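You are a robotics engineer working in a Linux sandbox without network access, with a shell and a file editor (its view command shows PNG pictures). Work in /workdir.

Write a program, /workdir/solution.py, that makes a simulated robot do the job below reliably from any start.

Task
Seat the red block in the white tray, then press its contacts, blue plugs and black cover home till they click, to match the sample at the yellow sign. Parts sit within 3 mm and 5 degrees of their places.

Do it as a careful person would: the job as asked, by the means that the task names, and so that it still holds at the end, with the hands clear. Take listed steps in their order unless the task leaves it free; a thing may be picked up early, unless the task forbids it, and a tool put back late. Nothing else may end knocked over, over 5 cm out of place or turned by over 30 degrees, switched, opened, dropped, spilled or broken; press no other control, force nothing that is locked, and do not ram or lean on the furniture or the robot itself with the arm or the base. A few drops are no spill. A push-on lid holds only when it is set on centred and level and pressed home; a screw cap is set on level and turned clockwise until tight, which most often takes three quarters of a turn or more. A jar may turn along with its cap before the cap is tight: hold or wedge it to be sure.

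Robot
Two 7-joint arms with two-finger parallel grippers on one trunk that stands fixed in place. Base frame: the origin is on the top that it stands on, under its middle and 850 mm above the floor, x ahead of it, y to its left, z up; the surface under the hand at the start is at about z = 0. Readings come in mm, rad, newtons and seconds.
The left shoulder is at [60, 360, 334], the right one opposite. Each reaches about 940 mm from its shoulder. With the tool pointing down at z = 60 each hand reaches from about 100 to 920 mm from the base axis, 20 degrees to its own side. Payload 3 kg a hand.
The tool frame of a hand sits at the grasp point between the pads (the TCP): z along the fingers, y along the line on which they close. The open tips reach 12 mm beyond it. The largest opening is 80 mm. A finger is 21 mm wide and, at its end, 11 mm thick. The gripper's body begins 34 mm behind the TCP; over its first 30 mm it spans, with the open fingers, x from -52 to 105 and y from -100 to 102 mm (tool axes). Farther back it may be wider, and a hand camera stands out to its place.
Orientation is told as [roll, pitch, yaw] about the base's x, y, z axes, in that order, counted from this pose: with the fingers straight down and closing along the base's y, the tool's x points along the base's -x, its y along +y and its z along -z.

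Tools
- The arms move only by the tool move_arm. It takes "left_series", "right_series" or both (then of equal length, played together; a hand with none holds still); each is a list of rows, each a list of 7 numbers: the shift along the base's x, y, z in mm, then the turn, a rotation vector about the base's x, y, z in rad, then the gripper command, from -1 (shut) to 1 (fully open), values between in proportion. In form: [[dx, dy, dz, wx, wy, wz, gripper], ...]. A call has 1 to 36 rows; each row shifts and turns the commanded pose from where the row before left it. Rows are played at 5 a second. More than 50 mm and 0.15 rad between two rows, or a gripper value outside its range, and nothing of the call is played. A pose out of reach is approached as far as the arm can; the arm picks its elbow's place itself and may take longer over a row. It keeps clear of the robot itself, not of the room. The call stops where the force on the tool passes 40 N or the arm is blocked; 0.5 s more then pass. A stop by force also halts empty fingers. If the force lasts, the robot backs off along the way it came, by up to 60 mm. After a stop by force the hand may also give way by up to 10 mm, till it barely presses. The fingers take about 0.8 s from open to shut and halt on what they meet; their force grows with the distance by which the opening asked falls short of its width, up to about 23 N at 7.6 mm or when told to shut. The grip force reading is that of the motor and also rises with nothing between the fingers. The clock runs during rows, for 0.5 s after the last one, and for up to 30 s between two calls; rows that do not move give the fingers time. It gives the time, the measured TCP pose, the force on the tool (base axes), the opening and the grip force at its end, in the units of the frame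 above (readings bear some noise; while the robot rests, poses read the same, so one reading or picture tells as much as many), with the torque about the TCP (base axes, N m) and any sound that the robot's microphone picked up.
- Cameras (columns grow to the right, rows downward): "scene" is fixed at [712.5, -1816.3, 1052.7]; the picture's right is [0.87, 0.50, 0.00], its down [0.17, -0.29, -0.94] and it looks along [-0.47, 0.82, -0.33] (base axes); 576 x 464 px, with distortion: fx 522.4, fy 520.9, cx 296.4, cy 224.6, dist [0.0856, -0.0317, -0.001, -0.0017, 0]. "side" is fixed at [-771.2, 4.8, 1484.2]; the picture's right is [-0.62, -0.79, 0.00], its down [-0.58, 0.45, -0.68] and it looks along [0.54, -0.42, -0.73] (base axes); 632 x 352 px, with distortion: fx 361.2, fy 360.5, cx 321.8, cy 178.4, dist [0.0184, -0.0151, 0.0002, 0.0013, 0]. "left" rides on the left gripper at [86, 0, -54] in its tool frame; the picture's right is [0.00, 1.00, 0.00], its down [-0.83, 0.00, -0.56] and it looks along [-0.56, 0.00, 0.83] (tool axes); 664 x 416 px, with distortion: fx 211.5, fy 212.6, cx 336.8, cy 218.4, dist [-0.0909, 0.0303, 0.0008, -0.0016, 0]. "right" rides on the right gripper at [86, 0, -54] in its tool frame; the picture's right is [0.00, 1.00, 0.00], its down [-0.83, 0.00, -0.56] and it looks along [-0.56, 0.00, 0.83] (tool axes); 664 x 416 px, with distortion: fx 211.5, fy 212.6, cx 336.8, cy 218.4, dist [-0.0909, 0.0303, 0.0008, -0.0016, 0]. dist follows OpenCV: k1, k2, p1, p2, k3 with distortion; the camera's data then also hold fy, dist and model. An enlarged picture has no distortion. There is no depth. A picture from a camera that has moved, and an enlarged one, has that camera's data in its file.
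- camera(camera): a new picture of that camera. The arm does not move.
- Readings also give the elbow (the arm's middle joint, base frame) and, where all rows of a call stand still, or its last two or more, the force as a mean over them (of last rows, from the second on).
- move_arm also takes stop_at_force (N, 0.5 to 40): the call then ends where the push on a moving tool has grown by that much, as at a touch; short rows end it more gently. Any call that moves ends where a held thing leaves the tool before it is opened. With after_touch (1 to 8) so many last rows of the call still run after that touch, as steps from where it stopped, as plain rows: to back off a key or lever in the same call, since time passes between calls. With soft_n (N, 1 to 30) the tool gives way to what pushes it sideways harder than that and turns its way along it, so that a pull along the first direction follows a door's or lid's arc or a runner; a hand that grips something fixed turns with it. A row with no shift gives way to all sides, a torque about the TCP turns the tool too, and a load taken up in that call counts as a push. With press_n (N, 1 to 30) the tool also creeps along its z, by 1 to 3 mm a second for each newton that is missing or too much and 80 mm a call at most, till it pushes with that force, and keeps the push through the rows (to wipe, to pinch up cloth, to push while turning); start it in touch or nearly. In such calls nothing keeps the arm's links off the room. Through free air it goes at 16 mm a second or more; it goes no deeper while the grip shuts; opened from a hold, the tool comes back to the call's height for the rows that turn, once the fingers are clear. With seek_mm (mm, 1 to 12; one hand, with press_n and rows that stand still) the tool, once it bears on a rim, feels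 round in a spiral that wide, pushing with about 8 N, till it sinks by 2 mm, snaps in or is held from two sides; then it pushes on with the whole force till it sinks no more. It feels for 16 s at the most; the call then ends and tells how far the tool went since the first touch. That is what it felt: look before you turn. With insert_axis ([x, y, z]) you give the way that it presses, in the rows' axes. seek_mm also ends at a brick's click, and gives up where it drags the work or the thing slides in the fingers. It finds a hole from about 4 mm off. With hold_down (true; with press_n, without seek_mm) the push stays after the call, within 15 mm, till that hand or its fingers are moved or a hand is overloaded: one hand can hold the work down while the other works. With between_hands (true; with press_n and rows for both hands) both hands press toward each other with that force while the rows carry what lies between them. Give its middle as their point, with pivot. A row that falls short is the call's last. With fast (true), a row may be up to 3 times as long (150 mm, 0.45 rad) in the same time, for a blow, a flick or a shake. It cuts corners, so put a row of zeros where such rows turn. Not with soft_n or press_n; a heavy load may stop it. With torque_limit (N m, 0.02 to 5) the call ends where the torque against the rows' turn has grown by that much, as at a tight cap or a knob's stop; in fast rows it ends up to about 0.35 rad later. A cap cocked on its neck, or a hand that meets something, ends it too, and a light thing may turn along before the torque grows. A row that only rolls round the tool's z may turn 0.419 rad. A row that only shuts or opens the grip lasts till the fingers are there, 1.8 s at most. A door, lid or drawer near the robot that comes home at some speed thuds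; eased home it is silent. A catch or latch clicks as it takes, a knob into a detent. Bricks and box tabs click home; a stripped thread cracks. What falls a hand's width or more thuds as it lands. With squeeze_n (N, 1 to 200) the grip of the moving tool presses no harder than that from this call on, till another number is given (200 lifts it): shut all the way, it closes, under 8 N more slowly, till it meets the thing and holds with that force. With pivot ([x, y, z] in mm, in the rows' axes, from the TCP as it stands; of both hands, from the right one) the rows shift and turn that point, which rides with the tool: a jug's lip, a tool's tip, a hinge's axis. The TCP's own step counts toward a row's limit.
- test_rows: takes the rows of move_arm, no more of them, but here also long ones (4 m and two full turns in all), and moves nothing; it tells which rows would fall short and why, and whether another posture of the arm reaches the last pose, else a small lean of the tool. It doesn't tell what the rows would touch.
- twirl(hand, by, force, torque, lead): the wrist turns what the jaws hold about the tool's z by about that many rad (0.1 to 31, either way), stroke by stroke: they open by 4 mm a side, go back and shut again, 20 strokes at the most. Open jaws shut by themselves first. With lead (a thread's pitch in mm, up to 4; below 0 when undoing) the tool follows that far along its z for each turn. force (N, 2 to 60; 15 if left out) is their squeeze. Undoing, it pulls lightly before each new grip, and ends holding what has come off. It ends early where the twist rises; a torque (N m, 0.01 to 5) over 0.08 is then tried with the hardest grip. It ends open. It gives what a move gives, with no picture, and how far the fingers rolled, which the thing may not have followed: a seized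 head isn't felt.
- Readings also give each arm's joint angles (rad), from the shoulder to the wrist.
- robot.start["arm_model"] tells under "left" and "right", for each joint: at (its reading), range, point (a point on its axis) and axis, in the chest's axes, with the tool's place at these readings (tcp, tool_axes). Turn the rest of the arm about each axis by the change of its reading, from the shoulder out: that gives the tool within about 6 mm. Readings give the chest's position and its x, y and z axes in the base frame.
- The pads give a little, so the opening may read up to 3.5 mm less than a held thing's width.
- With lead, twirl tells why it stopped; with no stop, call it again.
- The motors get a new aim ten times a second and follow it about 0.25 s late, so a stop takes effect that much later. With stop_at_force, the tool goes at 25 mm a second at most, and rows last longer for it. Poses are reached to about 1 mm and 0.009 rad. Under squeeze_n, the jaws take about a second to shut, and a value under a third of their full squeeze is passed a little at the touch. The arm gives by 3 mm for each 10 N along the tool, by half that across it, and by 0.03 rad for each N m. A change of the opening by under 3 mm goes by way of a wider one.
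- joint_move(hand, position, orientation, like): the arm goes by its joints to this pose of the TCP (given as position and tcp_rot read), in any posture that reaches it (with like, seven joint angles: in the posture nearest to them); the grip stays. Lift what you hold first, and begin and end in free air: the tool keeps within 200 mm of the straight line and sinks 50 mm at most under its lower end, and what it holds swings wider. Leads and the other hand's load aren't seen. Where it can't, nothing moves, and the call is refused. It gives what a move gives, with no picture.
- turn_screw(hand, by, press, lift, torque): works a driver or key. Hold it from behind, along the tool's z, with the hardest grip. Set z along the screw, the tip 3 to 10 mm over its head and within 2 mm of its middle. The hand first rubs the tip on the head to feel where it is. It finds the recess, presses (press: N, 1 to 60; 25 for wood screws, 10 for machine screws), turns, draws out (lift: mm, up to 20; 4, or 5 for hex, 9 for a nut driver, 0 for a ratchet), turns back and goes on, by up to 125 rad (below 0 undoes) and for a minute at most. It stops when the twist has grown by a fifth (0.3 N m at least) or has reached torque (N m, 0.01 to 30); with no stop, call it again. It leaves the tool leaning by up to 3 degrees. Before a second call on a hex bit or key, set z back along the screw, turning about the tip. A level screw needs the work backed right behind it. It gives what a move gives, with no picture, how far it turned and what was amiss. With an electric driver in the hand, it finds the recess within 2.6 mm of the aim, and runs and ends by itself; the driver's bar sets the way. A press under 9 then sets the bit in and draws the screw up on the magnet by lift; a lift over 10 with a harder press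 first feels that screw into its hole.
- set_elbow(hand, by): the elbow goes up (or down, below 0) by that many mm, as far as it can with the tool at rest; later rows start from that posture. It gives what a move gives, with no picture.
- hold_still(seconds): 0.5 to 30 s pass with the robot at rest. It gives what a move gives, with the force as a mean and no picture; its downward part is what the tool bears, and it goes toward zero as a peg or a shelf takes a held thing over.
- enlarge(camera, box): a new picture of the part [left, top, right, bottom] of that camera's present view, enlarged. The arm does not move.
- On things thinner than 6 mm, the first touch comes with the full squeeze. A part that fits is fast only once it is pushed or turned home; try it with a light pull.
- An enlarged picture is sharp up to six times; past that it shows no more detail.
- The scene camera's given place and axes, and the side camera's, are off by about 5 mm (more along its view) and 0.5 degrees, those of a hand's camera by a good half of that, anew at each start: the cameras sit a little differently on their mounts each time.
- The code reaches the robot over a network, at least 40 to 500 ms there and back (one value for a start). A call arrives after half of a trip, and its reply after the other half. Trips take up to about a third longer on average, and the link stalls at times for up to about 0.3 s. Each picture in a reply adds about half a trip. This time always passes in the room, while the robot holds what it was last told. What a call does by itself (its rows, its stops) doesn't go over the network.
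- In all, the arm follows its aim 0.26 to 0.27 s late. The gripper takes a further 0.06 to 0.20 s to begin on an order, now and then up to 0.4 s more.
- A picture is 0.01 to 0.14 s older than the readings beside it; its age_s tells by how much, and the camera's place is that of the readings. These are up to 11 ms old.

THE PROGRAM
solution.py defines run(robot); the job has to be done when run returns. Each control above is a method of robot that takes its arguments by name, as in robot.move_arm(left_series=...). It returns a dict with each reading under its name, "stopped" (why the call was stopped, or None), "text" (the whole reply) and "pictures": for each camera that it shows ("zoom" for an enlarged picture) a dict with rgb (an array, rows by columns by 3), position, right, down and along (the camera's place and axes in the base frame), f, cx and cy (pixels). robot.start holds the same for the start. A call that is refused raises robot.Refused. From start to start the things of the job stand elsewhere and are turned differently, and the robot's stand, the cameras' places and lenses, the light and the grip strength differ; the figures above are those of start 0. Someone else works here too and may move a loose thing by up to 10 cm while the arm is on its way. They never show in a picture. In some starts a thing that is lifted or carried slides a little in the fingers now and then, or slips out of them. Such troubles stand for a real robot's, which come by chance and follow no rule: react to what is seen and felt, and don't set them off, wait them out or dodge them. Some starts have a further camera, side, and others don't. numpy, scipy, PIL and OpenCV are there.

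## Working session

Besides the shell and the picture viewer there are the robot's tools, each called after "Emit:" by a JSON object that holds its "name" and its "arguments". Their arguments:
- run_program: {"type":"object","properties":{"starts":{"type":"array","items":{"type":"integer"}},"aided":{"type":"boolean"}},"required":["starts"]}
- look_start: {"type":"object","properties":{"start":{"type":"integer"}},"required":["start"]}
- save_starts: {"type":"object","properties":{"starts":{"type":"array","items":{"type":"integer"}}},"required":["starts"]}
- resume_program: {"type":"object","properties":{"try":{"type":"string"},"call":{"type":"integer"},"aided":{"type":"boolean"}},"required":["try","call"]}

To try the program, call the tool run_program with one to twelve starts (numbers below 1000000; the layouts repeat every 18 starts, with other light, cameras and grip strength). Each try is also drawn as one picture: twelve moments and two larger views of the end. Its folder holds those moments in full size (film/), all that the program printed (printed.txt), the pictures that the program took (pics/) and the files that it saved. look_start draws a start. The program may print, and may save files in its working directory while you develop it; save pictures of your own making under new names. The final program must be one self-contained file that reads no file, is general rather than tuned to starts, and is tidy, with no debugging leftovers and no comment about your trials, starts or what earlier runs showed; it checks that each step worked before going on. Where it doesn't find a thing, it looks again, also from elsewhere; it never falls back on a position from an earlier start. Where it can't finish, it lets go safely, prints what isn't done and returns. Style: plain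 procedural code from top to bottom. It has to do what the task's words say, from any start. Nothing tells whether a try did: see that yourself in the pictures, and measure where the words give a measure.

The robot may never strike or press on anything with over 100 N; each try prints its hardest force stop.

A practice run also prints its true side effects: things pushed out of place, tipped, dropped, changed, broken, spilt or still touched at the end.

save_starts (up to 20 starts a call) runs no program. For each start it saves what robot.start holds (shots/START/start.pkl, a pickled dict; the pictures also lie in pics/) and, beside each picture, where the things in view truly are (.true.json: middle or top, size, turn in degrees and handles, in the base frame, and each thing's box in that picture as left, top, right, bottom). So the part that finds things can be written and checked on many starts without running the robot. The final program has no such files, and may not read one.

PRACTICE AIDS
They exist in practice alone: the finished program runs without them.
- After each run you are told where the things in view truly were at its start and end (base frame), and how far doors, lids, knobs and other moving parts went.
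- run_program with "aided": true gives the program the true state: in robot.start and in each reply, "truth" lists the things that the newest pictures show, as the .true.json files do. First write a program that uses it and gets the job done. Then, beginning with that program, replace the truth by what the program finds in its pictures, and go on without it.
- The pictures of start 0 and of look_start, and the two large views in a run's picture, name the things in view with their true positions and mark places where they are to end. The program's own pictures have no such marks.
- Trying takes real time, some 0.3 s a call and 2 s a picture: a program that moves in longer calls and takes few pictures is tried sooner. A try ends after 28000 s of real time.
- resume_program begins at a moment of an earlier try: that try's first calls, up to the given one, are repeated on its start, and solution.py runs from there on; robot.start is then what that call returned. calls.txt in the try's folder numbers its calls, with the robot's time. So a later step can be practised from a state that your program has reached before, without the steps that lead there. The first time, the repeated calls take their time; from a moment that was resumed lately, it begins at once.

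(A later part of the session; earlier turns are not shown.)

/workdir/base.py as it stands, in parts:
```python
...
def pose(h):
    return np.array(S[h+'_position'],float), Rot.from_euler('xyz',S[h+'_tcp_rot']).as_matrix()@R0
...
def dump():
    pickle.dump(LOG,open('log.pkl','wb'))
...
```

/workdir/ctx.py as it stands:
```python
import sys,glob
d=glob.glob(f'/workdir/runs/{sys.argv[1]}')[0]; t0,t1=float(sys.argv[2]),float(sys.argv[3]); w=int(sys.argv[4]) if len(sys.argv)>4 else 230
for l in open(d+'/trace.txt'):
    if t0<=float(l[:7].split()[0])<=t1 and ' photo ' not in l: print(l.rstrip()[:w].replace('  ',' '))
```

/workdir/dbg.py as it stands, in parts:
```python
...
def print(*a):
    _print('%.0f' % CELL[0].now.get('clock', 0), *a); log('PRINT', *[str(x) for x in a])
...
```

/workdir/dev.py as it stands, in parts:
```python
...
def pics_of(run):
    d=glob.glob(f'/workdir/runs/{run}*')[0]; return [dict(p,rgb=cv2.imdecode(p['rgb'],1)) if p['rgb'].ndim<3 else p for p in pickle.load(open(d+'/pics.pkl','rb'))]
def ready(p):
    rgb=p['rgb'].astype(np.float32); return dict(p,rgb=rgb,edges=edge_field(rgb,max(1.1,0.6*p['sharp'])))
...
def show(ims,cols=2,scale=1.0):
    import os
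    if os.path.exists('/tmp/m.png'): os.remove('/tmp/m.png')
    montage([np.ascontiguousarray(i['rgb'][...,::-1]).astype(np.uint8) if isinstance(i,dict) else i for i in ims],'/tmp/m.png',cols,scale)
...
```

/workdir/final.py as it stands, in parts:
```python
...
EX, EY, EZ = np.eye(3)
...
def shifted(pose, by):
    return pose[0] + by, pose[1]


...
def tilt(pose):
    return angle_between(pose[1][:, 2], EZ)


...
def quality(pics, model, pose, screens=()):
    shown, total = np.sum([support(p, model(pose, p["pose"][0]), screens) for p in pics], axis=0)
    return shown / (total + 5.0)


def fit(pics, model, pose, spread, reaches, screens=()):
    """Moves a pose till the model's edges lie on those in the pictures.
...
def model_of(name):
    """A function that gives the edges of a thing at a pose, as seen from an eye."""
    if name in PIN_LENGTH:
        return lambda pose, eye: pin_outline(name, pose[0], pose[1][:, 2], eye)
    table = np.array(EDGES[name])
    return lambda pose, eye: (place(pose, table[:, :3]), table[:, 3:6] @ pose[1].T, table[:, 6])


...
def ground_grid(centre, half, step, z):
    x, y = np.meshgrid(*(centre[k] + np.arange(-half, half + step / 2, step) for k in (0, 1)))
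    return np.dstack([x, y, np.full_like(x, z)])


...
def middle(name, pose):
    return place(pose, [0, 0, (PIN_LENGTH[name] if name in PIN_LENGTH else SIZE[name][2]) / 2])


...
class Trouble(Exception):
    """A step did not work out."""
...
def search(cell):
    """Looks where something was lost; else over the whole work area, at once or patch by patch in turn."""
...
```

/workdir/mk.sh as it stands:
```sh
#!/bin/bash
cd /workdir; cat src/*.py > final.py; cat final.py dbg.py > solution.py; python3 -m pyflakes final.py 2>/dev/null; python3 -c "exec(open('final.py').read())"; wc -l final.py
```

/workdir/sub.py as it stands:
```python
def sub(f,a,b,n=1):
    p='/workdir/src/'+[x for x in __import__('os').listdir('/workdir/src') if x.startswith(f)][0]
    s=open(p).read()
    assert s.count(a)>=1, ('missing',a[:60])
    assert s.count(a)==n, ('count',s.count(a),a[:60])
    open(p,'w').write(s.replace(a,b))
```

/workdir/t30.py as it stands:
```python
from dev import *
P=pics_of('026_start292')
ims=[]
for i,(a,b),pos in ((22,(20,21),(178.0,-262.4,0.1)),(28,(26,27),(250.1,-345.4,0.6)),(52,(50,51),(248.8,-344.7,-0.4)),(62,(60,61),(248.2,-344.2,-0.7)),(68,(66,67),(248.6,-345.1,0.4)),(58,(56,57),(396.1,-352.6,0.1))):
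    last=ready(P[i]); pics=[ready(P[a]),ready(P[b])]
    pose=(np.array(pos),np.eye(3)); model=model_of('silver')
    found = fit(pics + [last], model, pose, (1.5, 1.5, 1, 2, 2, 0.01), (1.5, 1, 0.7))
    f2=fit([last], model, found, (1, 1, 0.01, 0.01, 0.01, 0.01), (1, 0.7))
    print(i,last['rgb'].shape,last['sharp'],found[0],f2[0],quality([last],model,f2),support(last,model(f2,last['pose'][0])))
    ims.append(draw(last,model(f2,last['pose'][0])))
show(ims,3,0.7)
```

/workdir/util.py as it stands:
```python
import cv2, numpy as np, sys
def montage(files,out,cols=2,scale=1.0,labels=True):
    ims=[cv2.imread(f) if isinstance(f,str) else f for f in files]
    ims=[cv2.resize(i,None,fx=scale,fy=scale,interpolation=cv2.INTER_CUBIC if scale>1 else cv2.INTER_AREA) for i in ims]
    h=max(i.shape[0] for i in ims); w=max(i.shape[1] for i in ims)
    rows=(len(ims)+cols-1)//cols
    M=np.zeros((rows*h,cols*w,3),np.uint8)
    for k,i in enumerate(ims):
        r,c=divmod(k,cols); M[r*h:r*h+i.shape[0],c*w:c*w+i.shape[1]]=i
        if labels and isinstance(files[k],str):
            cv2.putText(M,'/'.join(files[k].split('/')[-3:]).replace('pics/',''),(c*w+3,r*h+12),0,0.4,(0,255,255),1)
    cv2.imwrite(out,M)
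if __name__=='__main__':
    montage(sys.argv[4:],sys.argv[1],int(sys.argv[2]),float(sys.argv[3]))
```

View /tmp/m.png

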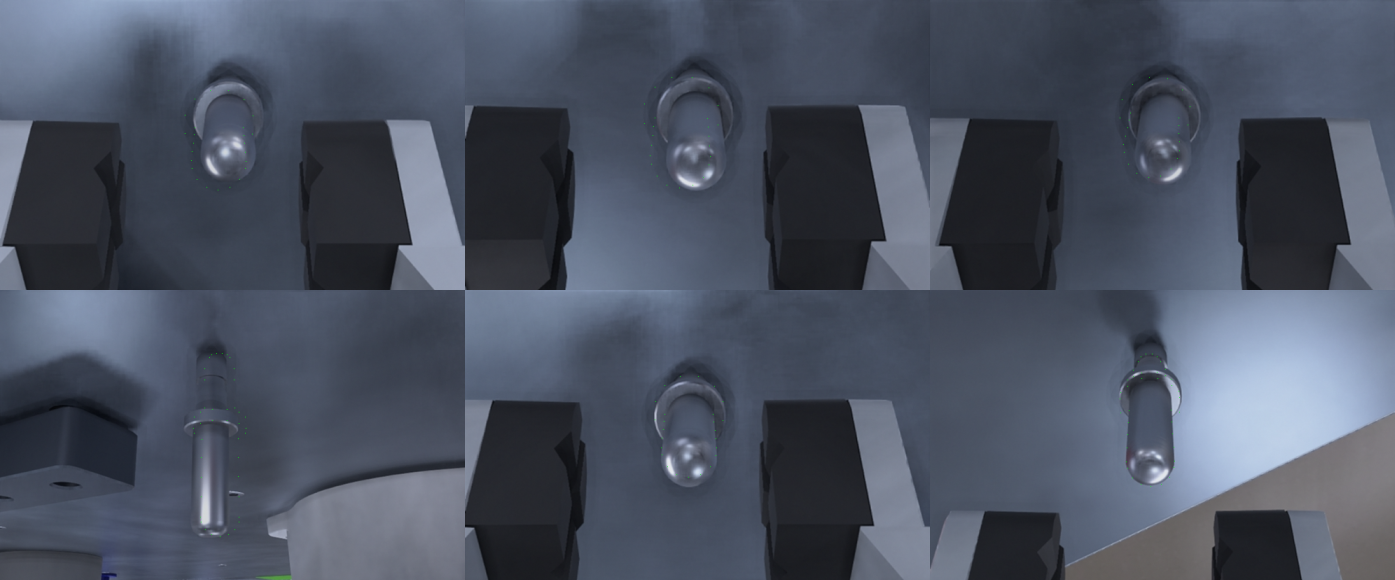

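```bash
cd /workdir && grep -E "calib" runs/026_start29*/trace.txt | cut -c1-200; sed -i 's/ims.append(draw(last,model(f2,last\[.pose.\]\[0\])))/im=draw(last,model(f2,last["pose"][0]),2); ims.append(im[100:800,380:980])/; s/show(ims,3,0.7)/show(ims,3,0.75)/' t30.py && python3 t30.py; python3 ctx.py 026_start292 131 148 200; grep " photo 2[0-2] " runs/026_start292/trace.txt
```

```text
runs/026_start290/trace.txt:  24.2 calib right <-0.0 0.9 -5.4|-0.1 0.1 0.2> <449.7 45.4 0.0|-54.2 0.0 0.0>
runs/026_start291/trace.txt:  26.4 calib right <2.1 -0.6 0.9|0.2 0.0 -0.1> <448.8 63.2 0.0|141.0 0.0 0.0>
runs/026_start292/trace.txt:  41.6 calib right <1.8 0.1 2.2|-0.3 0.2 -0.1> <350.4 -233.4 0.0|168.2 0.0 0.0>
runs/026_start292/trace.txt: 235.1 calib left <-1.2 -0.3 5.6|-0.1 0.1 0.1> <350.9 -233.2 0.0|167.5 0.0 0.0>
runs/026_start293/trace.txt:  24.4 calib right <-3.4 2.0 -5.4|0.0 0.3 0.1> <465.3 60.7 0.0|132.1 0.0 0.0>
runs/026_start294/trace.txt:  28.9 calib right <1.0 -0.7 0.3|0.0 -0.3 0.2> <434.9 26.4 0.0|133.7 0.0 0.0>
runs/026_start295/trace.txt:  25.3 calib right <-1.9 1.6 0.3|0.2 -0.1 0.1> <524.1 -22.9 0.0|121.9 0.0 0.0>
runs/026_start296/trace.txt:  24.8 calib right <-1.9 -0.7 2.7|0.3 -0.5 0.3> <498.1 71.1 0.0|134.3 0.0 0.0>
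runs/026_start298/trace.txt:  24.4 calib right <-2.1 2.0 4.7|0.2 0.2 -0.1> <486.3 22.7 0.0|-143.0 0.0 0.0>
22 (415, 664, 3) 8.241885947933092 [ 177.9  -262.21    0.36] [ 177.8  -262.12    0.36] 0.212660123356715 (np.float64(4.772990954808316), np.float64(17.44422169737072))
28 (415, 664, 3) 8.973474840954934 [ 249.76 -345.27    0.73] [ 249.61 -345.13    0.73] 0.2018279389852836 (np.float64(4.566526959090824), np.float64(17.62584150663004))
52 (415, 664, 3) 8.418186517725713 [ 248.95 -344.45   -0.75] [ 248.94 -343.92   -0.75] 0.3300684824998769 (np.float64(7.371285368225076), np.float64(17.33259386778265))
62 (415, 664, 3) 6.452029991160122 [ 248.59 -344.43   -0.12] [ 248.15 -344.22   -0.11] 0.24711411539660177 (np.float64(11.350294356621864), np.float64(40.93138817022004))
68 (415, 664, 3) 8.32566979798973 [ 248.57 -344.58    0.07] [ 248.64 -344.13    0.07] 0.39766243726894934 (np.float64(8.930294299736838), np.float64(17.45697220252425))
58 (415, 664, 3) 7.484361935609579 [ 396.54 -352.67    0.32] [ 396.57 -352.61    0.32] 0.4471638658811977 (np.float64(17.161002699338564), np.float64(33.37743612293103))
 131.9  play r 3 <433.6 -116.4 161.2|-12.2 0.1 0.0> err [ 0.4 0.9 -0.9] F [ 0.1 0.2 -0.3] w 59.10 e-1 [ 130. -315. 651.]
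 131.9 == clear_cover real 347 cpu 48
 131.9 == seat_pin 0 silver real 348 cpu 48
 136.0  play r 6 <223.7 -136.3 114.8|-5.8 19.7 0.2> err [ 0.3 0. -0.8] F [-0.9 -0.3 -0.6] w 59.10 e-18 [ 85. -356. 659.]
 138.8  play r 7 <299.5 -205.4 115.4|-50.7 20.2 0.3> err [-0.  0.2 -0.2] F [-0.3 0.6 -0.4] w 59.10 e-32 [ 83. -383. 658.]
 138.8 find_pins [pic20,pic21] s[ 177.9 -262.3  21.1  0.2]:0.58
 147.6  play r 17 <178.7 -261.4 67.0|45.0 36.2 0.1> err [0.8 0.8 0. ] F [ 0.2 0.3 -0.2] w 21.80 e99 [ 40. -248. 640.]
 147.6 grasp silver <178.0 -262.4 0.1|-0.0 -0.1 -0.2> [right,<177.9 -262.3 38.0|45.0 36.0 -0.0>] 22
 147.6 PRINT silver pin 1: it is no longer where it was
 147.6 == seat_pin 0 silver real 385 cpu 54
 147.6 == search_patch [ 178. -262.4  0.1] real 385 cpu 54
 147.6 unwind right [-0.588, -0.267, 1.51, 3.026, 0.405, 0.833, -0.335]
 136.0   photo 20 r settle [ 0.9 -0.1  0.2]
 138.8   photo 21 r settle [ 0.4 -0.4  0.1]
 147.6   photo 22 r settle [-0.2 -0.3 -0. ]
```

View /tmp/m.png

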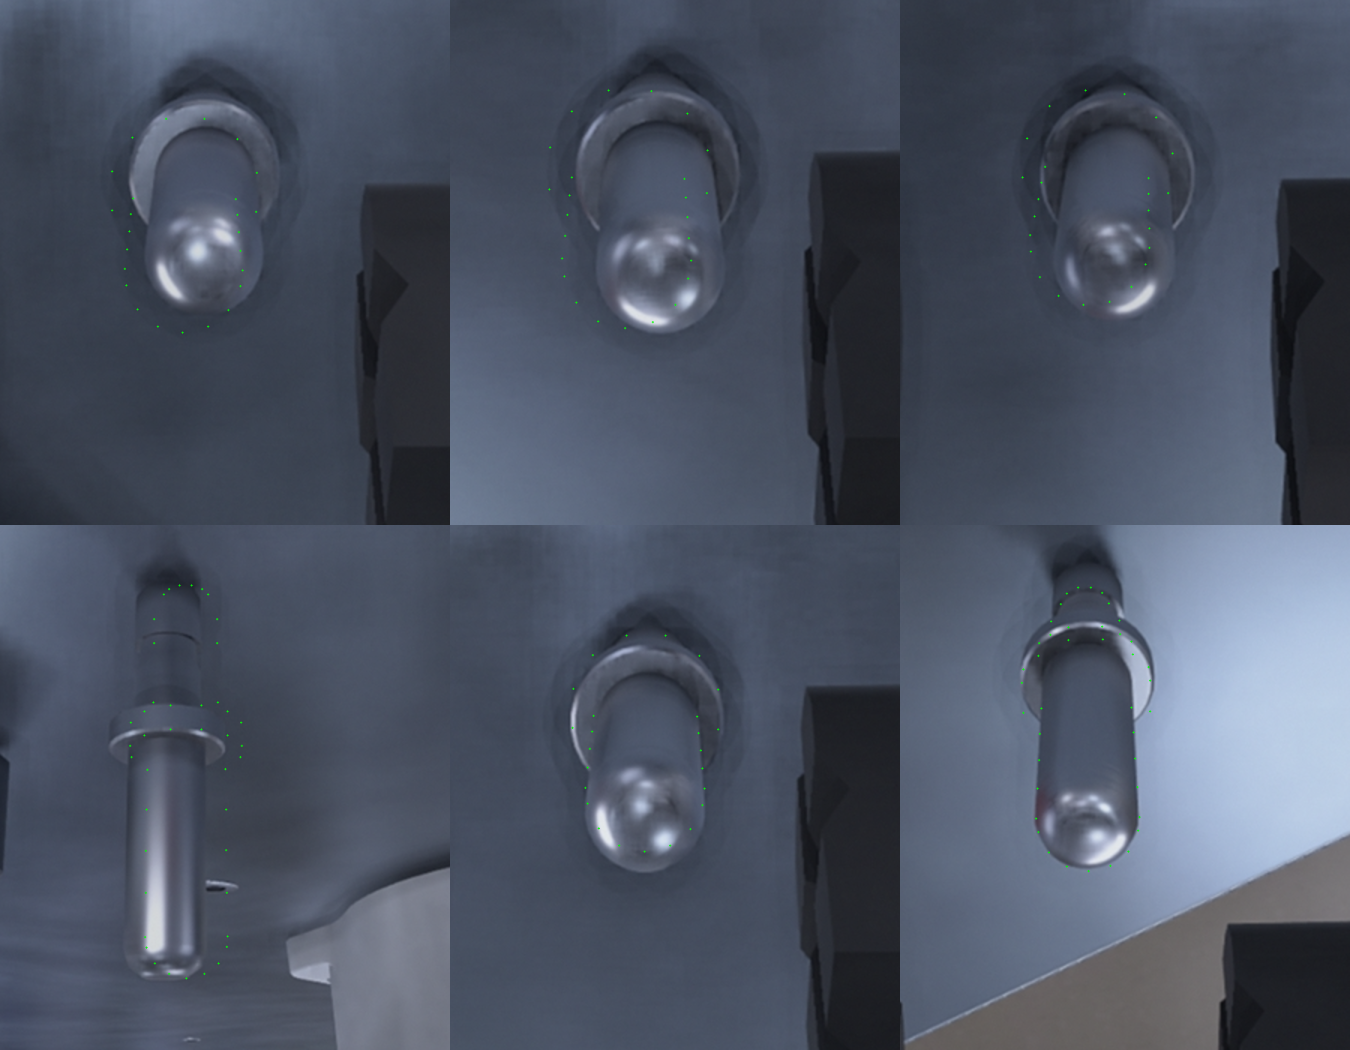

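```bash
cd /workdir && python3 ctx.py 026_start292 0 42 200; python3 - <<'E'
from dev import *
P=pics_of('026_start292')
print(P[20]['state']['truth'])
show([P[i] for i in range(1,7)],3,0.7)
for i in range(1,7): print(i,P[i]['given'][0])
E
```

```text
  4.6  play l 19 <564.4 565.2 421.0|-22.9 -0.3 -0.1> err [-0.6 0.2 1. ] F [-0.2 0.6 -0.3] w 80.30 e5 [118. 389. 657.]
  8.0  play r 12 <411.5 -33.9 403.7|45.1 13.9 -0.1> err [-0.7 1.7 -0.2] F [ 0.1 0.8 -0.7] w 80.10 e2 [ 95. -325. 654.]
  8.0 find_part [pic0] sample <274.1 90.1 0.1|89.9 -0.0 0.0> 0.70
  8.0 find_part [pic0] tray <351.6 -237.2 -0.0|167.7 -0.0 -0.0> 0.94
  8.0 find_part [pic0] block None None
 14.1  play r 5 <412.9 162.5 402.4|44.9 13.9 -0.1> err [ 0.1 -2. -1.6] F [-0.3 0. -0.4] w 80.10 e-12 [ 182. -200. 590.]
 14.1 find_part [pic1] sample <274.9 90.5 0.1|90.2 -0.0 0.0> 0.80
 14.1 find_part [pic1] tray <352.3 -237.7 0.0|168.0 -0.0 -0.0> 0.91
 14.1 find_part [pic1] block None None
 22.2  play r 13 <468.8 -297.4 405.5|0.3 13.9 0.2> err [-0.6 1.7 1.5] F [-0.5 -0.6 -0.8] w 80.10 e-19 [ 48. -382. 663.]
 22.2 find_part [pic2] sample <270.9 91.8 0.1|90.3 -0.0 0.0> 0.79
 22.2 find_part [pic2] tray <348.4 -235.9 -0.1|167.8 0.0 0.0> 0.90
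 22.2 find_part [pic2] block <345.3 -451.6 -0.0|77.3 -0.0 -0.0> 0.79
 28.5  play r 7 <364.9 -245.9 158.4|-32.0 0.0 0.0> err [ 1.2 -1.5 0.6] F [ 0.1 -0.1 0. ] w 80.10 e-1 [ 43. -368. 660.]
 35.3  play r 27 <326.3 -232.0 147.5|168.5 0.3 0.2> err [-1.4 0.4 -0.9] F [ 0.5 -0.5 0.9] w 80.10 e-79 [ 56. -449. 647.]
 39.2  play r 13 <352.7 -208.3 129.1|78.1 0.3 -0.1> err [-0.6 0.1 -0.5] F [-0.3 -0.2 -0.2] w 80.10 e-22 [ 87. -371. 659.]
 41.6  play r 5 <377.7 -199.8 209.9|48.0 14.8 -0.0> err [-0.7 1.  1.4] F [-0.5 -1. -0.6] w 80.10 e-24 [ 71. -381. 660.]
 41.6 find_part [pic3] tray <348.0 -234.6 0.4|167.9 0.0 -0.0> 0.92
 41.6 find_part [pic4] tray <352.4 -231.4 0.2|167.9 -0.0 0.0> 0.92
 41.6 find_part [pic5] tray <352.3 -235.2 0.7|167.8 0.0 0.0> 0.93
 41.6 find_part [pic6] tray <351.8 -235.8 -0.2|167.8 -0.0 -0.0> 0.93
 41.6 calib right <1.8 0.1 2.2|-0.3 0.2 -0.1> <350.4 -233.4 0.0|168.2 0.0 0.0>
 41.6 == survey real 104 cpu 15
[{'name': 'white tray', 'centre': [350.0, -232.0, 12.0], 'size': [140.0, 84.0, 24.0], 'yaw': 167.0, 'tilt': 0, 'foot_top_z': [0.0, 24.0]}, {'name': 'red block', 'centre': [351.0, -233.0, 27.0], 'size': [104.0, 50.0, 24.0], 'yaw': 167.0, 'tilt': 0, 'foot_top_z': [15.0, 39.0]}, {'name': 'silver contact', 'centre': [250.0, -343.0, 21.0], 'size': [12.0, 12.0, 42.0], 'yaw': -62.0, 'tilt': 0, 'foot_top_z': [0.0, 42.0]}, {'name': 'gold contact', 'centre': [149.0, -70.0, 21.0], 'size': [12.0, 12.0, 42.0], 'yaw': 9.0, 'tilt': 0, 'foot_top_z': [0.0, 42.0]}, {'name': 'silver contact', 'centre': [394.0, -351.0, 21.0], 'size': [12.0, 12.0, 42.0], 'yaw': -26.0, 'tilt': 0, 'foot_top_z': [0.0, 42.0]}, {'name': 'blue plug', 'centre': [194.0, -92.0, 19.0], 'size': [12.0, 12.0, 38.0], 'yaw': 66.0, 'tilt': 0, 'foot_top_z': [0.0, 38.0]}, {'name': 'blue plug', 'centre': [170.0, -12.0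, 19.0], 'size': [12.0, 12.0, 38.0], 'yaw': -164.0, 'tilt': 0, 'foot_top_z': [0.0, 38.0]}, {'name': 'silver contact', 'centre': [176.0, -261.0, 21.0], 'size': [12.0, 12.0, 42.0], 'yaw': 126.0, 'tilt': 0, 'foot_top_z': [0.0, 42.0]}, {'name': 'silver contact', 'centre': [183.0, -163.0, 6.0], 'size': [12.0, 12.0, 42.0], 'yaw': -94.0, 'tilt': 95, 'foot_top_z': [-5.0, 16.0]}, {'name': 'gold contact', 'centre': [267.0, -115.0, 21.0], 'size': [12.0, 12.0, 42.0], 'yaw': 86.0, 'tilt': 0, 'foot_top_z': [0.0, 42.0]}, {'name': 'black cover', 'centre': [362.0, -63.0, 10.0], 'size': [111.0, 50.0, 20.0], 'yaw': 27.0, 'tilt': 0, 'foot_top_z': [0.0, 20.0]}, {'name': 'contact rack', 'centre': [235.0, -170.0, 10.0], 'size': [256.0, 30.0, 20.0], 'yaw': 90.0, 'tilt': 0, 'foot_top_z': [0.0, 20.0]}]
1 [362.8 112.  475.4]
2 [ 398.1 -298.1  478.7]
3 [ 292.  -201.2  212.8]
4 [ 410.6 -250.   202. ]
5 [ 334.9 -293.1  183.4]
6 [ 331.4 -252.3  283.8]
```

View /tmp/m.png

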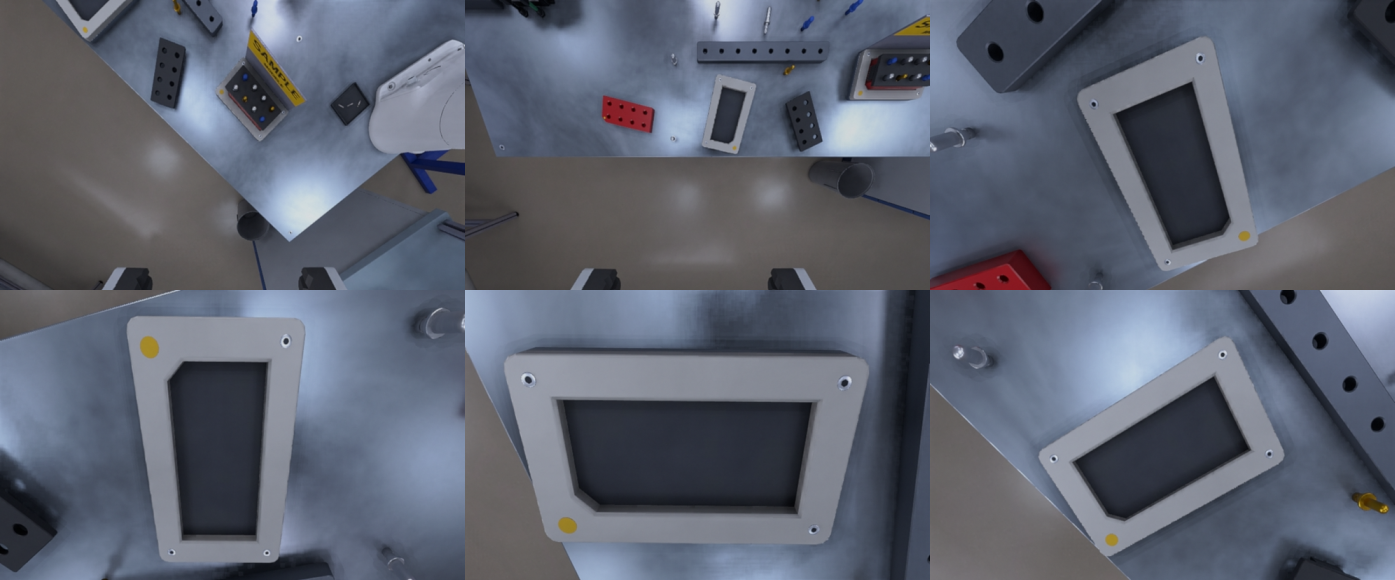

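```bash
cd /workdir && cat > t31.py <<'E'
from dev import *
import re,os
from multiprocessing import Pool
def one(d):
    run=os.path.basename(d); P=pics_of(run+'' if False else run); L=open(d+'/trace.txt').read().split('\n'); out=[]
    for n,l in enumerate(L):
        m=re.search(r'grasp (silver|gold|blue) <([^|]*)\|([^>]*)>',l)
        if not m: continue
        kind=m[1]; pose=(np.array(m[2].split(),float),Rotation.from_euler('ZYX',np.array(m[3].split(),float),degrees=True).as_matrix())
        k=int(re.search(r'photo (\d+)',L[n+1])[1]); gone='no longer' in L[n+2]
        prev=[x for x in L[:n] if 'find_pins' in x][-1]; ids=[int(x) for x in re.findall(r'pic(\d+)',prev)]
        last=ready(P[k]); pics=[ready(P[i]) for i in ids]; model=model_of(kind)
        found = fit(pics + [last], model, pose, (1.5, 1.5, 1, 2, 2, 0.01), (1.5, 1, 0.7))
        q0=quality([last], model, fit([last], model, found, (1, 1, 0.01, 0.01, 0.01, 0.01), (1, 0.7)))
        offs=ground_grid((0,0),3.0,0.75,0.0).reshape(-1,3)
        sc=np.array([quality([last],model,shifted(found,o)) for o in offs])
        b=shifted(found,offs[sc.argmax()]); b=fit([last],model,b,(1,1,0.01 if tilt(pose)<45 else 1,0.01,0.01,0.01),(0.7,0.5)); q1=quality([last],model,b)
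        off=(b[0]-found[0])@last['tool'][1]; 
        y=last['tool'][1][:,1]; x=np.cross(y,-EZ)
        tr=[t for t in (P[k]['state']['truth'] or []) if t['name'].split()[0]==kind]
        e=min((np.array(t['centre'])-middle(kind,b) for t in tr),key=np.linalg.norm) if tr else np.zeros(3)*np.nan
        e0=min((np.array(t['centre'])-middle(kind,found) for t in tr),key=np.linalg.norm) if tr else np.zeros(3)*np.nan
        out.append((run,k,kind,gone,round(tilt(pose)),q0,sc.max(),q1,(b[0]-found[0])@x,(b[0]-found[0])@y,e0@x,e0@y,e@x,e@y))
    return out
if __name__=='__main__':
    R=sum(Pool(4).map(one,sorted(glob.glob('runs/02[56]_*'))),[])
    pickle.dump(R,open('/tmp/R.pkl','wb'))
    for r in R:
        if r[3] or r[5]<0.42 or np.hypot(r[8],r[9])>1.2: print(*r[:5],*['%.2f'%v for v in r[5:]])
    A=np.array([r[5:] for r in R if not r[3]]); print(len(A),np.nanpercentile(A,[1,5,25,50,75,95,99],axis=0))
E
sed -i "s#d=glob.glob(f'/workdir/runs/{run}\*')\[0\]#d=(glob.glob(f'/workdir/runs/{run}')+glob.glob(f'/workdir/runs/{run}*'))[0]#" dev.py; nproc; time python3 t31.py
```

```text
2
025_start216 27 silver False 1 0.30 0.39 0.32 -0.04 -0.01 -1.05 -0.37 -1.02 -0.36
025_start216 49 gold False 0 0.58 0.66 0.66 -1.96 -0.56 -1.16 -0.80 0.79 -0.24
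025_start220 26 silver False 0 0.52 0.58 0.59 3.05 -0.03 0.43 0.28 -2.62 0.31
025_start220 38 silver False 88 0.16 0.18 0.16 0.36 0.07 -41.22 0.87 -41.58 0.80
025_start220 44 silver False 3 0.33 0.33 0.33 0.02 0.05 0.50 -0.20 0.48 -0.26
025_start225 20 silver False 2 0.30 0.45 0.39 -0.48 -0.01 0.45 -0.03 0.93 -0.02
025_start225 28 silver False 1 0.42 0.50 0.46 -0.37 -0.01 0.70 0.36 1.07 0.38
025_start226 20 silver False 1 0.47 0.47 0.48 2.62 -0.31 -1.15 -0.02 -3.78 0.30
025_start226 32 silver False 1 0.47 0.51 0.52 1.79 0.02 -0.08 0.36 -1.86 0.34
025_start227 37 silver False 0 0.54 0.54 0.54 2.44 -0.06 -1.09 0.58 -3.53 0.63
025_start229 32 silver False 4 0.41 0.44 0.43 0.35 0.01 -0.83 -0.23 -1.18 -0.25
025_start230 28 silver False 1 0.37 0.57 0.56 -1.96 0.28 -0.04 0.32 1.93 0.04
025_start231 134 silver False 0 0.33 0.38 0.35 2.01 0.02 -0.34 -0.31 -2.35 -0.34
025_start231 138 gold False 83 0.24 0.28 0.26 -2.47 0.56 -40.76 -0.04 -38.29 -0.60
025_start232 20 silver False 1 0.53 0.54 0.54 2.13 -0.01 -0.43 0.85 -2.57 0.86
025_start232 32 silver False 1 0.53 0.57 0.56 2.17 -0.02 -0.34 0.98 -2.52 1.00
025_start232 40 gold True 2 0.05 0.26 0.27 1.09 -3.40 -8.94 -3.15 -10.03 0.25
025_start232 54 blue False 3 0.54 0.59 0.56 -1.69 0.11 -0.25 -0.36 1.45 -0.47
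025_start238 22 silver False 1 0.61 0.60 0.60 1.94 0.03 0.07 0.49 -1.87 0.46
025_start238 34 silver False 2 0.55 0.56 0.58 3.40 -0.02 0.26 -0.95 -3.13 -0.93
025_start238 42 silver False 87 0.20 0.26 0.22 -0.68 1.73 -42.34 0.77 -41.67 -0.95
026_start288 45 silver False 1 0.35 0.37 0.36 0.12 0.03 -0.28 0.16 -0.40 0.12
026_start288 49 gold False 1 0.62 0.64 0.64 -1.26 0.04 0.57 0.34 1.82 0.31
026_start288 53 silver True 0 0.14 0.58 0.58 -1.58 -1.72 0.37 -1.24 1.95 0.48
026_start290 23 silver False 1 0.52 0.55 0.53 2.43 0.01 0.41 -0.92 -2.02 -0.93
026_start291 45 silver True 0 0.23 0.41 0.38 -0.66 0.11 0.01 0.42 0.67 0.31
026_start292 22 silver True 0 0.21 0.55 0.56 1.40 1.76 0.65 2.09 -0.74 0.32
026_start292 28 silver True 0 0.20 0.53 0.54 -0.00 2.34 -0.59 2.22 -0.59 -0.12
026_start292 38 silver False 2 0.41 0.40 0.40 0.05 -0.01 -0.76 -1.27 -0.80 -1.27
026_start292 46 silver False 87 0.15 0.25 0.26 -2.49 0.38 -41.71 -0.83 -39.22 -1.21
026_start292 52 silver True 1 0.20 0.43 0.40 0.82 2.07 0.43 2.08 -0.39 0.01
026_start292 58 silver False 1 0.45 0.49 0.46 2.79 0.12 2.25 0.04 -0.54 -0.08
026_start292 62 silver True 3 0.25 0.29 0.28 -0.99 -1.29 -0.06 -2.15 0.93 -0.86
026_start292 68 silver True 2 0.21 0.54 0.57 -1.05 1.40 -2.29 0.49 -1.24 -0.91
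026_start292 74 silver False 1 0.26 0.45 0.47 -0.75 -2.27 1.10 -2.59 1.86 -0.32
026_start293 31 silver False 2 0.39 0.53 0.42 0.30 0.00 -0.73 0.57 -1.03 0.57
026_start294 31 silver False 2 0.54 0.55 0.57 1.41 0.12 0.72 0.06 -0.68 -0.06
026_start294 39 silver False 3 0.40 0.47 0.45 -0.35 -0.01 0.55 -0.53 0.90 -0.52
026_start296 32 silver False 1 0.51 0.53 0.54 1.80 0.06 0.21 -1.08 -1.60 -1.14
026_start298 20 silver False 2 0.36 0.45 0.43 -1.95 0.02 0.07 -0.37 2.02 -0.39
026_start298 28 silver False 1 0.54 0.55 0.55 -1.66 0.11 0.24 -0.41 1.89 -0.52
026_start298 32 silver False 1 0.55 0.57 0.56 1.67 -0.01 -0.20 0.08 -1.87 0.09
026_start303 20 silver False 2 0.34 0.43 0.38 -0.36 0.10 -0.06 0.37 0.30 0.26
026_start303 36 silver False 0 0.40 0.41 0.40 0.08 0.00 -0.40 -1.27 -0.48 -1.27
026_start303 40 gold False 83 0.27 0.28 0.27 -0.14 -0.16 -40.44 -1.03 -40.29 -0.87
026_start304 20 silver False 1 0.55 0.55 0.56 1.97 -0.07 1.04 0.63 -0.93 0.69
026_start304 28 silver False 1 0.54 0.59 0.60 1.78 -0.03 0.49 0.08 -1.30 0.11
192 [[  0.19   0.26   0.26  -2.01  -0.34 -41.26  -1.28 -40.41  -1.28]
 [  0.34   0.41   0.39  -1.02  -0.1   -1.16  -0.99  -2.54  -0.96]
 [  0.51   0.54   0.53  -0.29  -0.02  -0.43  -0.37  -0.53  -0.42]
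 [  0.61   0.62   0.62  -0.07   0.02   0.     0.12   0.02   0.11]
 [  0.69   0.7    0.7    0.06   0.05   0.48   0.51   0.58   0.46]
 [  0.74   0.75   0.74   1.96   0.12   0.94   0.87   1.55   0.89]
 [  0.76   0.77   0.76   2.81   0.44   1.33   1.09   2.02   1.12]]
real	0m49.661s
user	1m33.596s
sys	0m2.558s
```

```bash
cd /workdir && cat > e15.py <<'E'
from sub import sub
sub('f','''    if quality([last], model, fit([last], model, found, (1, 1, 0.01, 0.01, 0.01, 0.01), (1, 0.7))) < 0.25:
        cell.lost = pose[0]
        raise Trouble("it is no longer where it was")
    tool = shifted(''','''    score, offset = max(((quality([last], model, shifted(found, by)), by) for by in ground_grid((0, 0), 2.5, 0.5, 0.0).reshape(-1, 3)),
                        key=lambda option: option[0])
    if score < 0.28:
        cell.lost = pose[0]
        raise Trouble("it is no longer where it was")
    found = shifted(found, (offset @ tool[1][:, 1]) * tool[1][:, 1])
    tool = shifted(''')
E
python3 e15.py; ./mk.sh; grep -E "PRINT|==|grasp|find_pins|elbow|unw" runs/026_start294/trace.txt | cut -c1-200
```

```text
1585 final.py
  28.9 == survey real 60 cpu 7
  44.9  find_pins [pic5,pic6,pic7,pic8] b[232.9   3.9  18.8   0.1]:0.75 g[333.8 -85.3  20.6   0.1]:0.72 g[216.1 -32.1  20.9   0.1]:0.71 b[161.1 106.   18.8   0.7]:0.69 s[516.  -57.2  20.2   2.2]:0.53 
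  76.9 == seat_block real 213 cpu 32
  85.1  find_pins [pic11,pic12] s[517.1 -56.   20.9   1.2]:0.62 s[ 531.9 -174.7   21.     2.6]:0.11
  93.7  grasp block <558.9 -117.5 0.1|-121.6 -0.0 -0.0> [right,<558.9 -117.5 22.6|58.4 0.0 0.0>] 68
 122.7 == clear_cover real 296 cpu 40
 129.9  find_pins [pic18,pic19] s[321.8 145.7   8.6  87.9]:0.19 s[275.8 140.7  21.3   0.2]:0.12
 139.2  grasp cover <338.7 120.6 -0.3|54.9 0.0 0.0> [right,<338.7 120.6 21.2|54.9 0.0 0.0>] 68
 155.6 == seat_pin 0 silver real 345 cpu 49
 161.8  find_pins [pic21,pic22] s[517.  -56.1  21.9   0.4]:0.54 s[493.  -74.5  22.4   2.6]:0.15
 168.9  grasp silver <517.1 -56.1 0.9|0.0 -0.4 0.1> [right,<516.9 -56.1 34.9|15.0 -0.0 -0.0>] 22
 187.3 == seat_pin 1 gold real 414 cpu 55
 193.6  find_pins [pic25,pic26] g[334.4 -84.4  20.8   0.3]:0.82 s[352.8 -58.9   6.4  92.5]:0.25
 199.5  grasp gold <334.3 -84.4 -0.2|-0.0 0.3 -0.1> [right,<334.4 -84.3 33.8|45.0 0.0 0.0>] 22
 219.2 == seat_pin 2 silver real 471 cpu 60
 225.4  find_pins [pic29,pic30] s[ 432.3 -178.5   20.8    1.8]:0.56 s[ 401.2 -176.3   21.     2.5]:0.11 s[ 449.6 -137.5    5.    97.3]:0.13
 233.4  grasp silver <432.8 -178.9 -0.2|0.0 -1.4 -1.1> [right,<432.2 -178.4 33.8|105.0 0.0 -0.0>] 22
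 251.8 == seat_pin 5 silver real 545 cpu 66
 258.0  find_pins [pic33,pic34] s[ 356.3 -173.3   20.6    0.3]:0.56
 265.8  grasp silver <356.4 -173.3 -0.4|0.0 -0.2 -0.2> [right,<356.3 -173.2 33.6|120.0 0.0 -0.0>] 22
 287.1 == seat_pin 6 silver real 623 cpu 73
 295.7  find_pins [pic37,pic38] s[244.4 -96.3  21.    2.6]:0.52 s[237.6 -58.8  20.2   6.5]:0.13
 295.7  unwind right [0.012, -0.33, 1.204, 2.808, 0.623, 0.541, 0.49]
 303.3  unwound joint [1.051, -0.431, 0.035, 2.772, 0.016, 0.796, 0.915] None
 306.1  grasp silver <245.1 -97.0 0.1|0.1 -1.9 -1.8> [right,<244.2 -96.2 34.0|0.0 -0.0 -0.0>] 22
 324.8 == seat_pin 7 gold real 697 cpu 78
 332.9  find_pins [pic41,pic42] g[216.7 -31.5  21.4   1. ]:0.81 b[233.3   4.4  19.1   0.3]:0.80 s[232.2 -47.3   5.   89.9]:0.14
 339.7  grasp gold <217.0 -31.8 0.4|0.0 -0.8 -0.6> [right,<216.6 -31.5 34.4|120.0 0.0 -0.0>] 22
 357.9 == seat_pin 3 blue real 763 cpu 84
 363.9  find_pins [pic45,pic46] b[232.9   4.3  18.8   1.5]:0.83 s[250.8  21.4  21.1   0.6]:0.14
 371.5  grasp blue <233.4 4.4 -0.2|-0.0 -1.5 0.2> [right,<232.7 4.3 33.3|150.0 -0.0 0.0>] 22
 391.6 == seat_pin 4 blue real 834 cpu 91
 402.2  find_pins [pic49,pic50] b[161.2 106.7  18.7   1.3]:0.80 s[190.7  87.   22.7   0.9]:0.14
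 413.0  grasp blue <161.3 106.3 -0.3|-0.0 -0.2 -1.3> [right,<161.2 106.9 36.5|45.0 -24.0 -0.0>] 22
 436.9 == seat_cover real 933 cpu 98
 443.5  find_pins [pic53,pic54] s[ 564.9 -139.9   25.7    5. ]:0.18 s[ 592.2 -144.8   20.8    6.5]:0.20 s[586.1 -85.8  20.6   3.7]:0.14 s[560.8 -83.4  19.7   2.5]:0.11
 454.9  grasp cover <559.1 -117.6 0.4|-0.2 0.5 -0.9> [right,<559.2 -117.4 17.4|-0.2 0.5 -0.9>] 68
 468.5  elbow -153.13 -> -44.13 [ 172.6 -296.   635.1] None
 500.0  elbow -78.47 -> -57.14 [ 232.9 -266.5  593.6] None
 505.4 PRINT Done.
```

```bash
cd /workdir && python3 - <<'E'
from dev import *
P=pics_of('026_start294')
show([P[i] for i in (9,10,53,54,58,59)],3,0.8)
E
```

```text
(no output)
```

View /tmp/m.png

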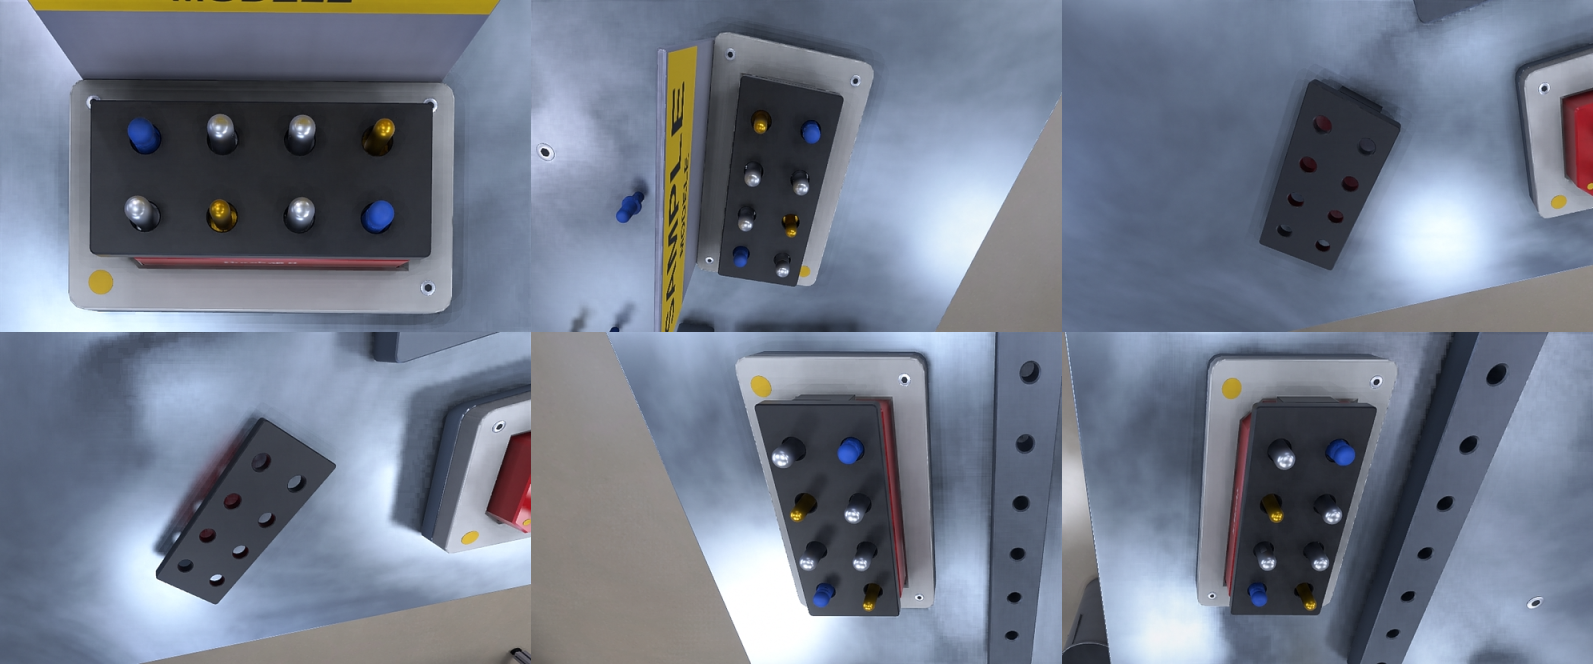

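```bash
cd /workdir && awk 'length>125{print FILENAME":"FNR": "length": "$0}' src/*.py; python3 -m pyflakes final.py; python3 - <<'E'
import ast,re
s=open('final.py').read(); t=ast.parse(s)
for n in t.body:
    if isinstance(n,ast.FunctionDef):
        c=len(re.findall(r'\b'+n.name+r'\b',s))
        if c<2: print('unused',n.name)
    if isinstance(n,ast.Assign):
        for x in ast.walk(n.targets[0]):
            if isinstance(x,ast.Name) and len(re.findall(r'\b'+x.id+r'\b',s))<2: print('unused',x.id)
E
```

```text
src/c_pins.py:105: 129:     feet += [foot for name, pose in bases for foot in place(pose, FEET_IN_HOLES[name]) if np.abs(foot - centre)[:2].max() < half]
src/d_motion.py:34: 127:     return np.array([np.hypot(*way[:2]), heading(way), way[2], *Rotation.from_matrix(lean).as_rotvec(degrees=True)[:2], twist])
src/d_motion.py:80: 146:     missed = stopped or "press_n" in options or np.linalg.norm(tool[0] - poses[-1][0]) > 4 or angle_between(tool[1][:, 0], poses[-1][1][:, 0]) > 2
src/d_motion.py:217: 129:             heapq.heappush(queue, (cost + 3 * load ** 4 + turning / 120 + crossing / 15 + 3 * (hand != cell.hand), index, False))
src/e_look.py:65: 129:     return (abs(x) < z) & (-0.8 * z < y) & (y < 0.5 * z) & ~blocked([(pose, half + 5) for pose, half in screens], eye[0], points)
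src/e_look.py:72: 130:     for twist, pitch, back, side in itertools.product(range(-135, 181, 45), (0, -20, 20), (90, 30, 140), (60, -60, 0, 130, -130)):
src/e_look.py:178: 128:         for pic in look_from(cell, "right", [view_pose(cell, "right", spot[0], yaw, 14, 480)], around(spot, 260, 470, 0, 0), 1):
src/f_skills.py:31: 130:             yield 8 - opening / 3 + 2 * lift, tool_at([*spot[:2], max(13.3, spot[2] + 7 + lift)], heading(pose[1][:, 2])), opening
src/f_skills.py:56: 127:                for cost, tool, opening in (pin_grasps if name in PIN_LENGTH else part_grasps)(name, pose) for hand in SHOULDER]
src/f_skills.py:57: 139:     for hand, tool, opening in ranked(cell, options, pose, 0.8, lambda hand, tool: seating_cost(cell, hand, compose(inverse(tool), pose))):
src/f_skills.py:75: 135:     score, offset = max(((quality([last], model, shifted(found, by)), by) for by in ground_grid((0, 0), 2.5, 0.5, 0.0).reshape(-1, 3)),
src/f_skills.py:108: 130:     cell.load[hand] = SimpleNamespace(name=name, pose=(lined @ position * [1, 0, 1], lined @ rotation), width=measured, home=home)
src/f_skills.py:303: 140:                 (cost, hand, tool, opening) for cost, tool, opening in part_grasps("cover", pose) if cost < 5 for hand in SHOULDER], pose)):
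src/f_skills.py:325: 134:     if not any(travel(cell, hand, shifted(tool, 56 * EZ), [tool]) for _, tool, _ in ranked(cell, options, cell.parts["block"], -1.5)):
unused run
python3.13: No module named pyflakes
```

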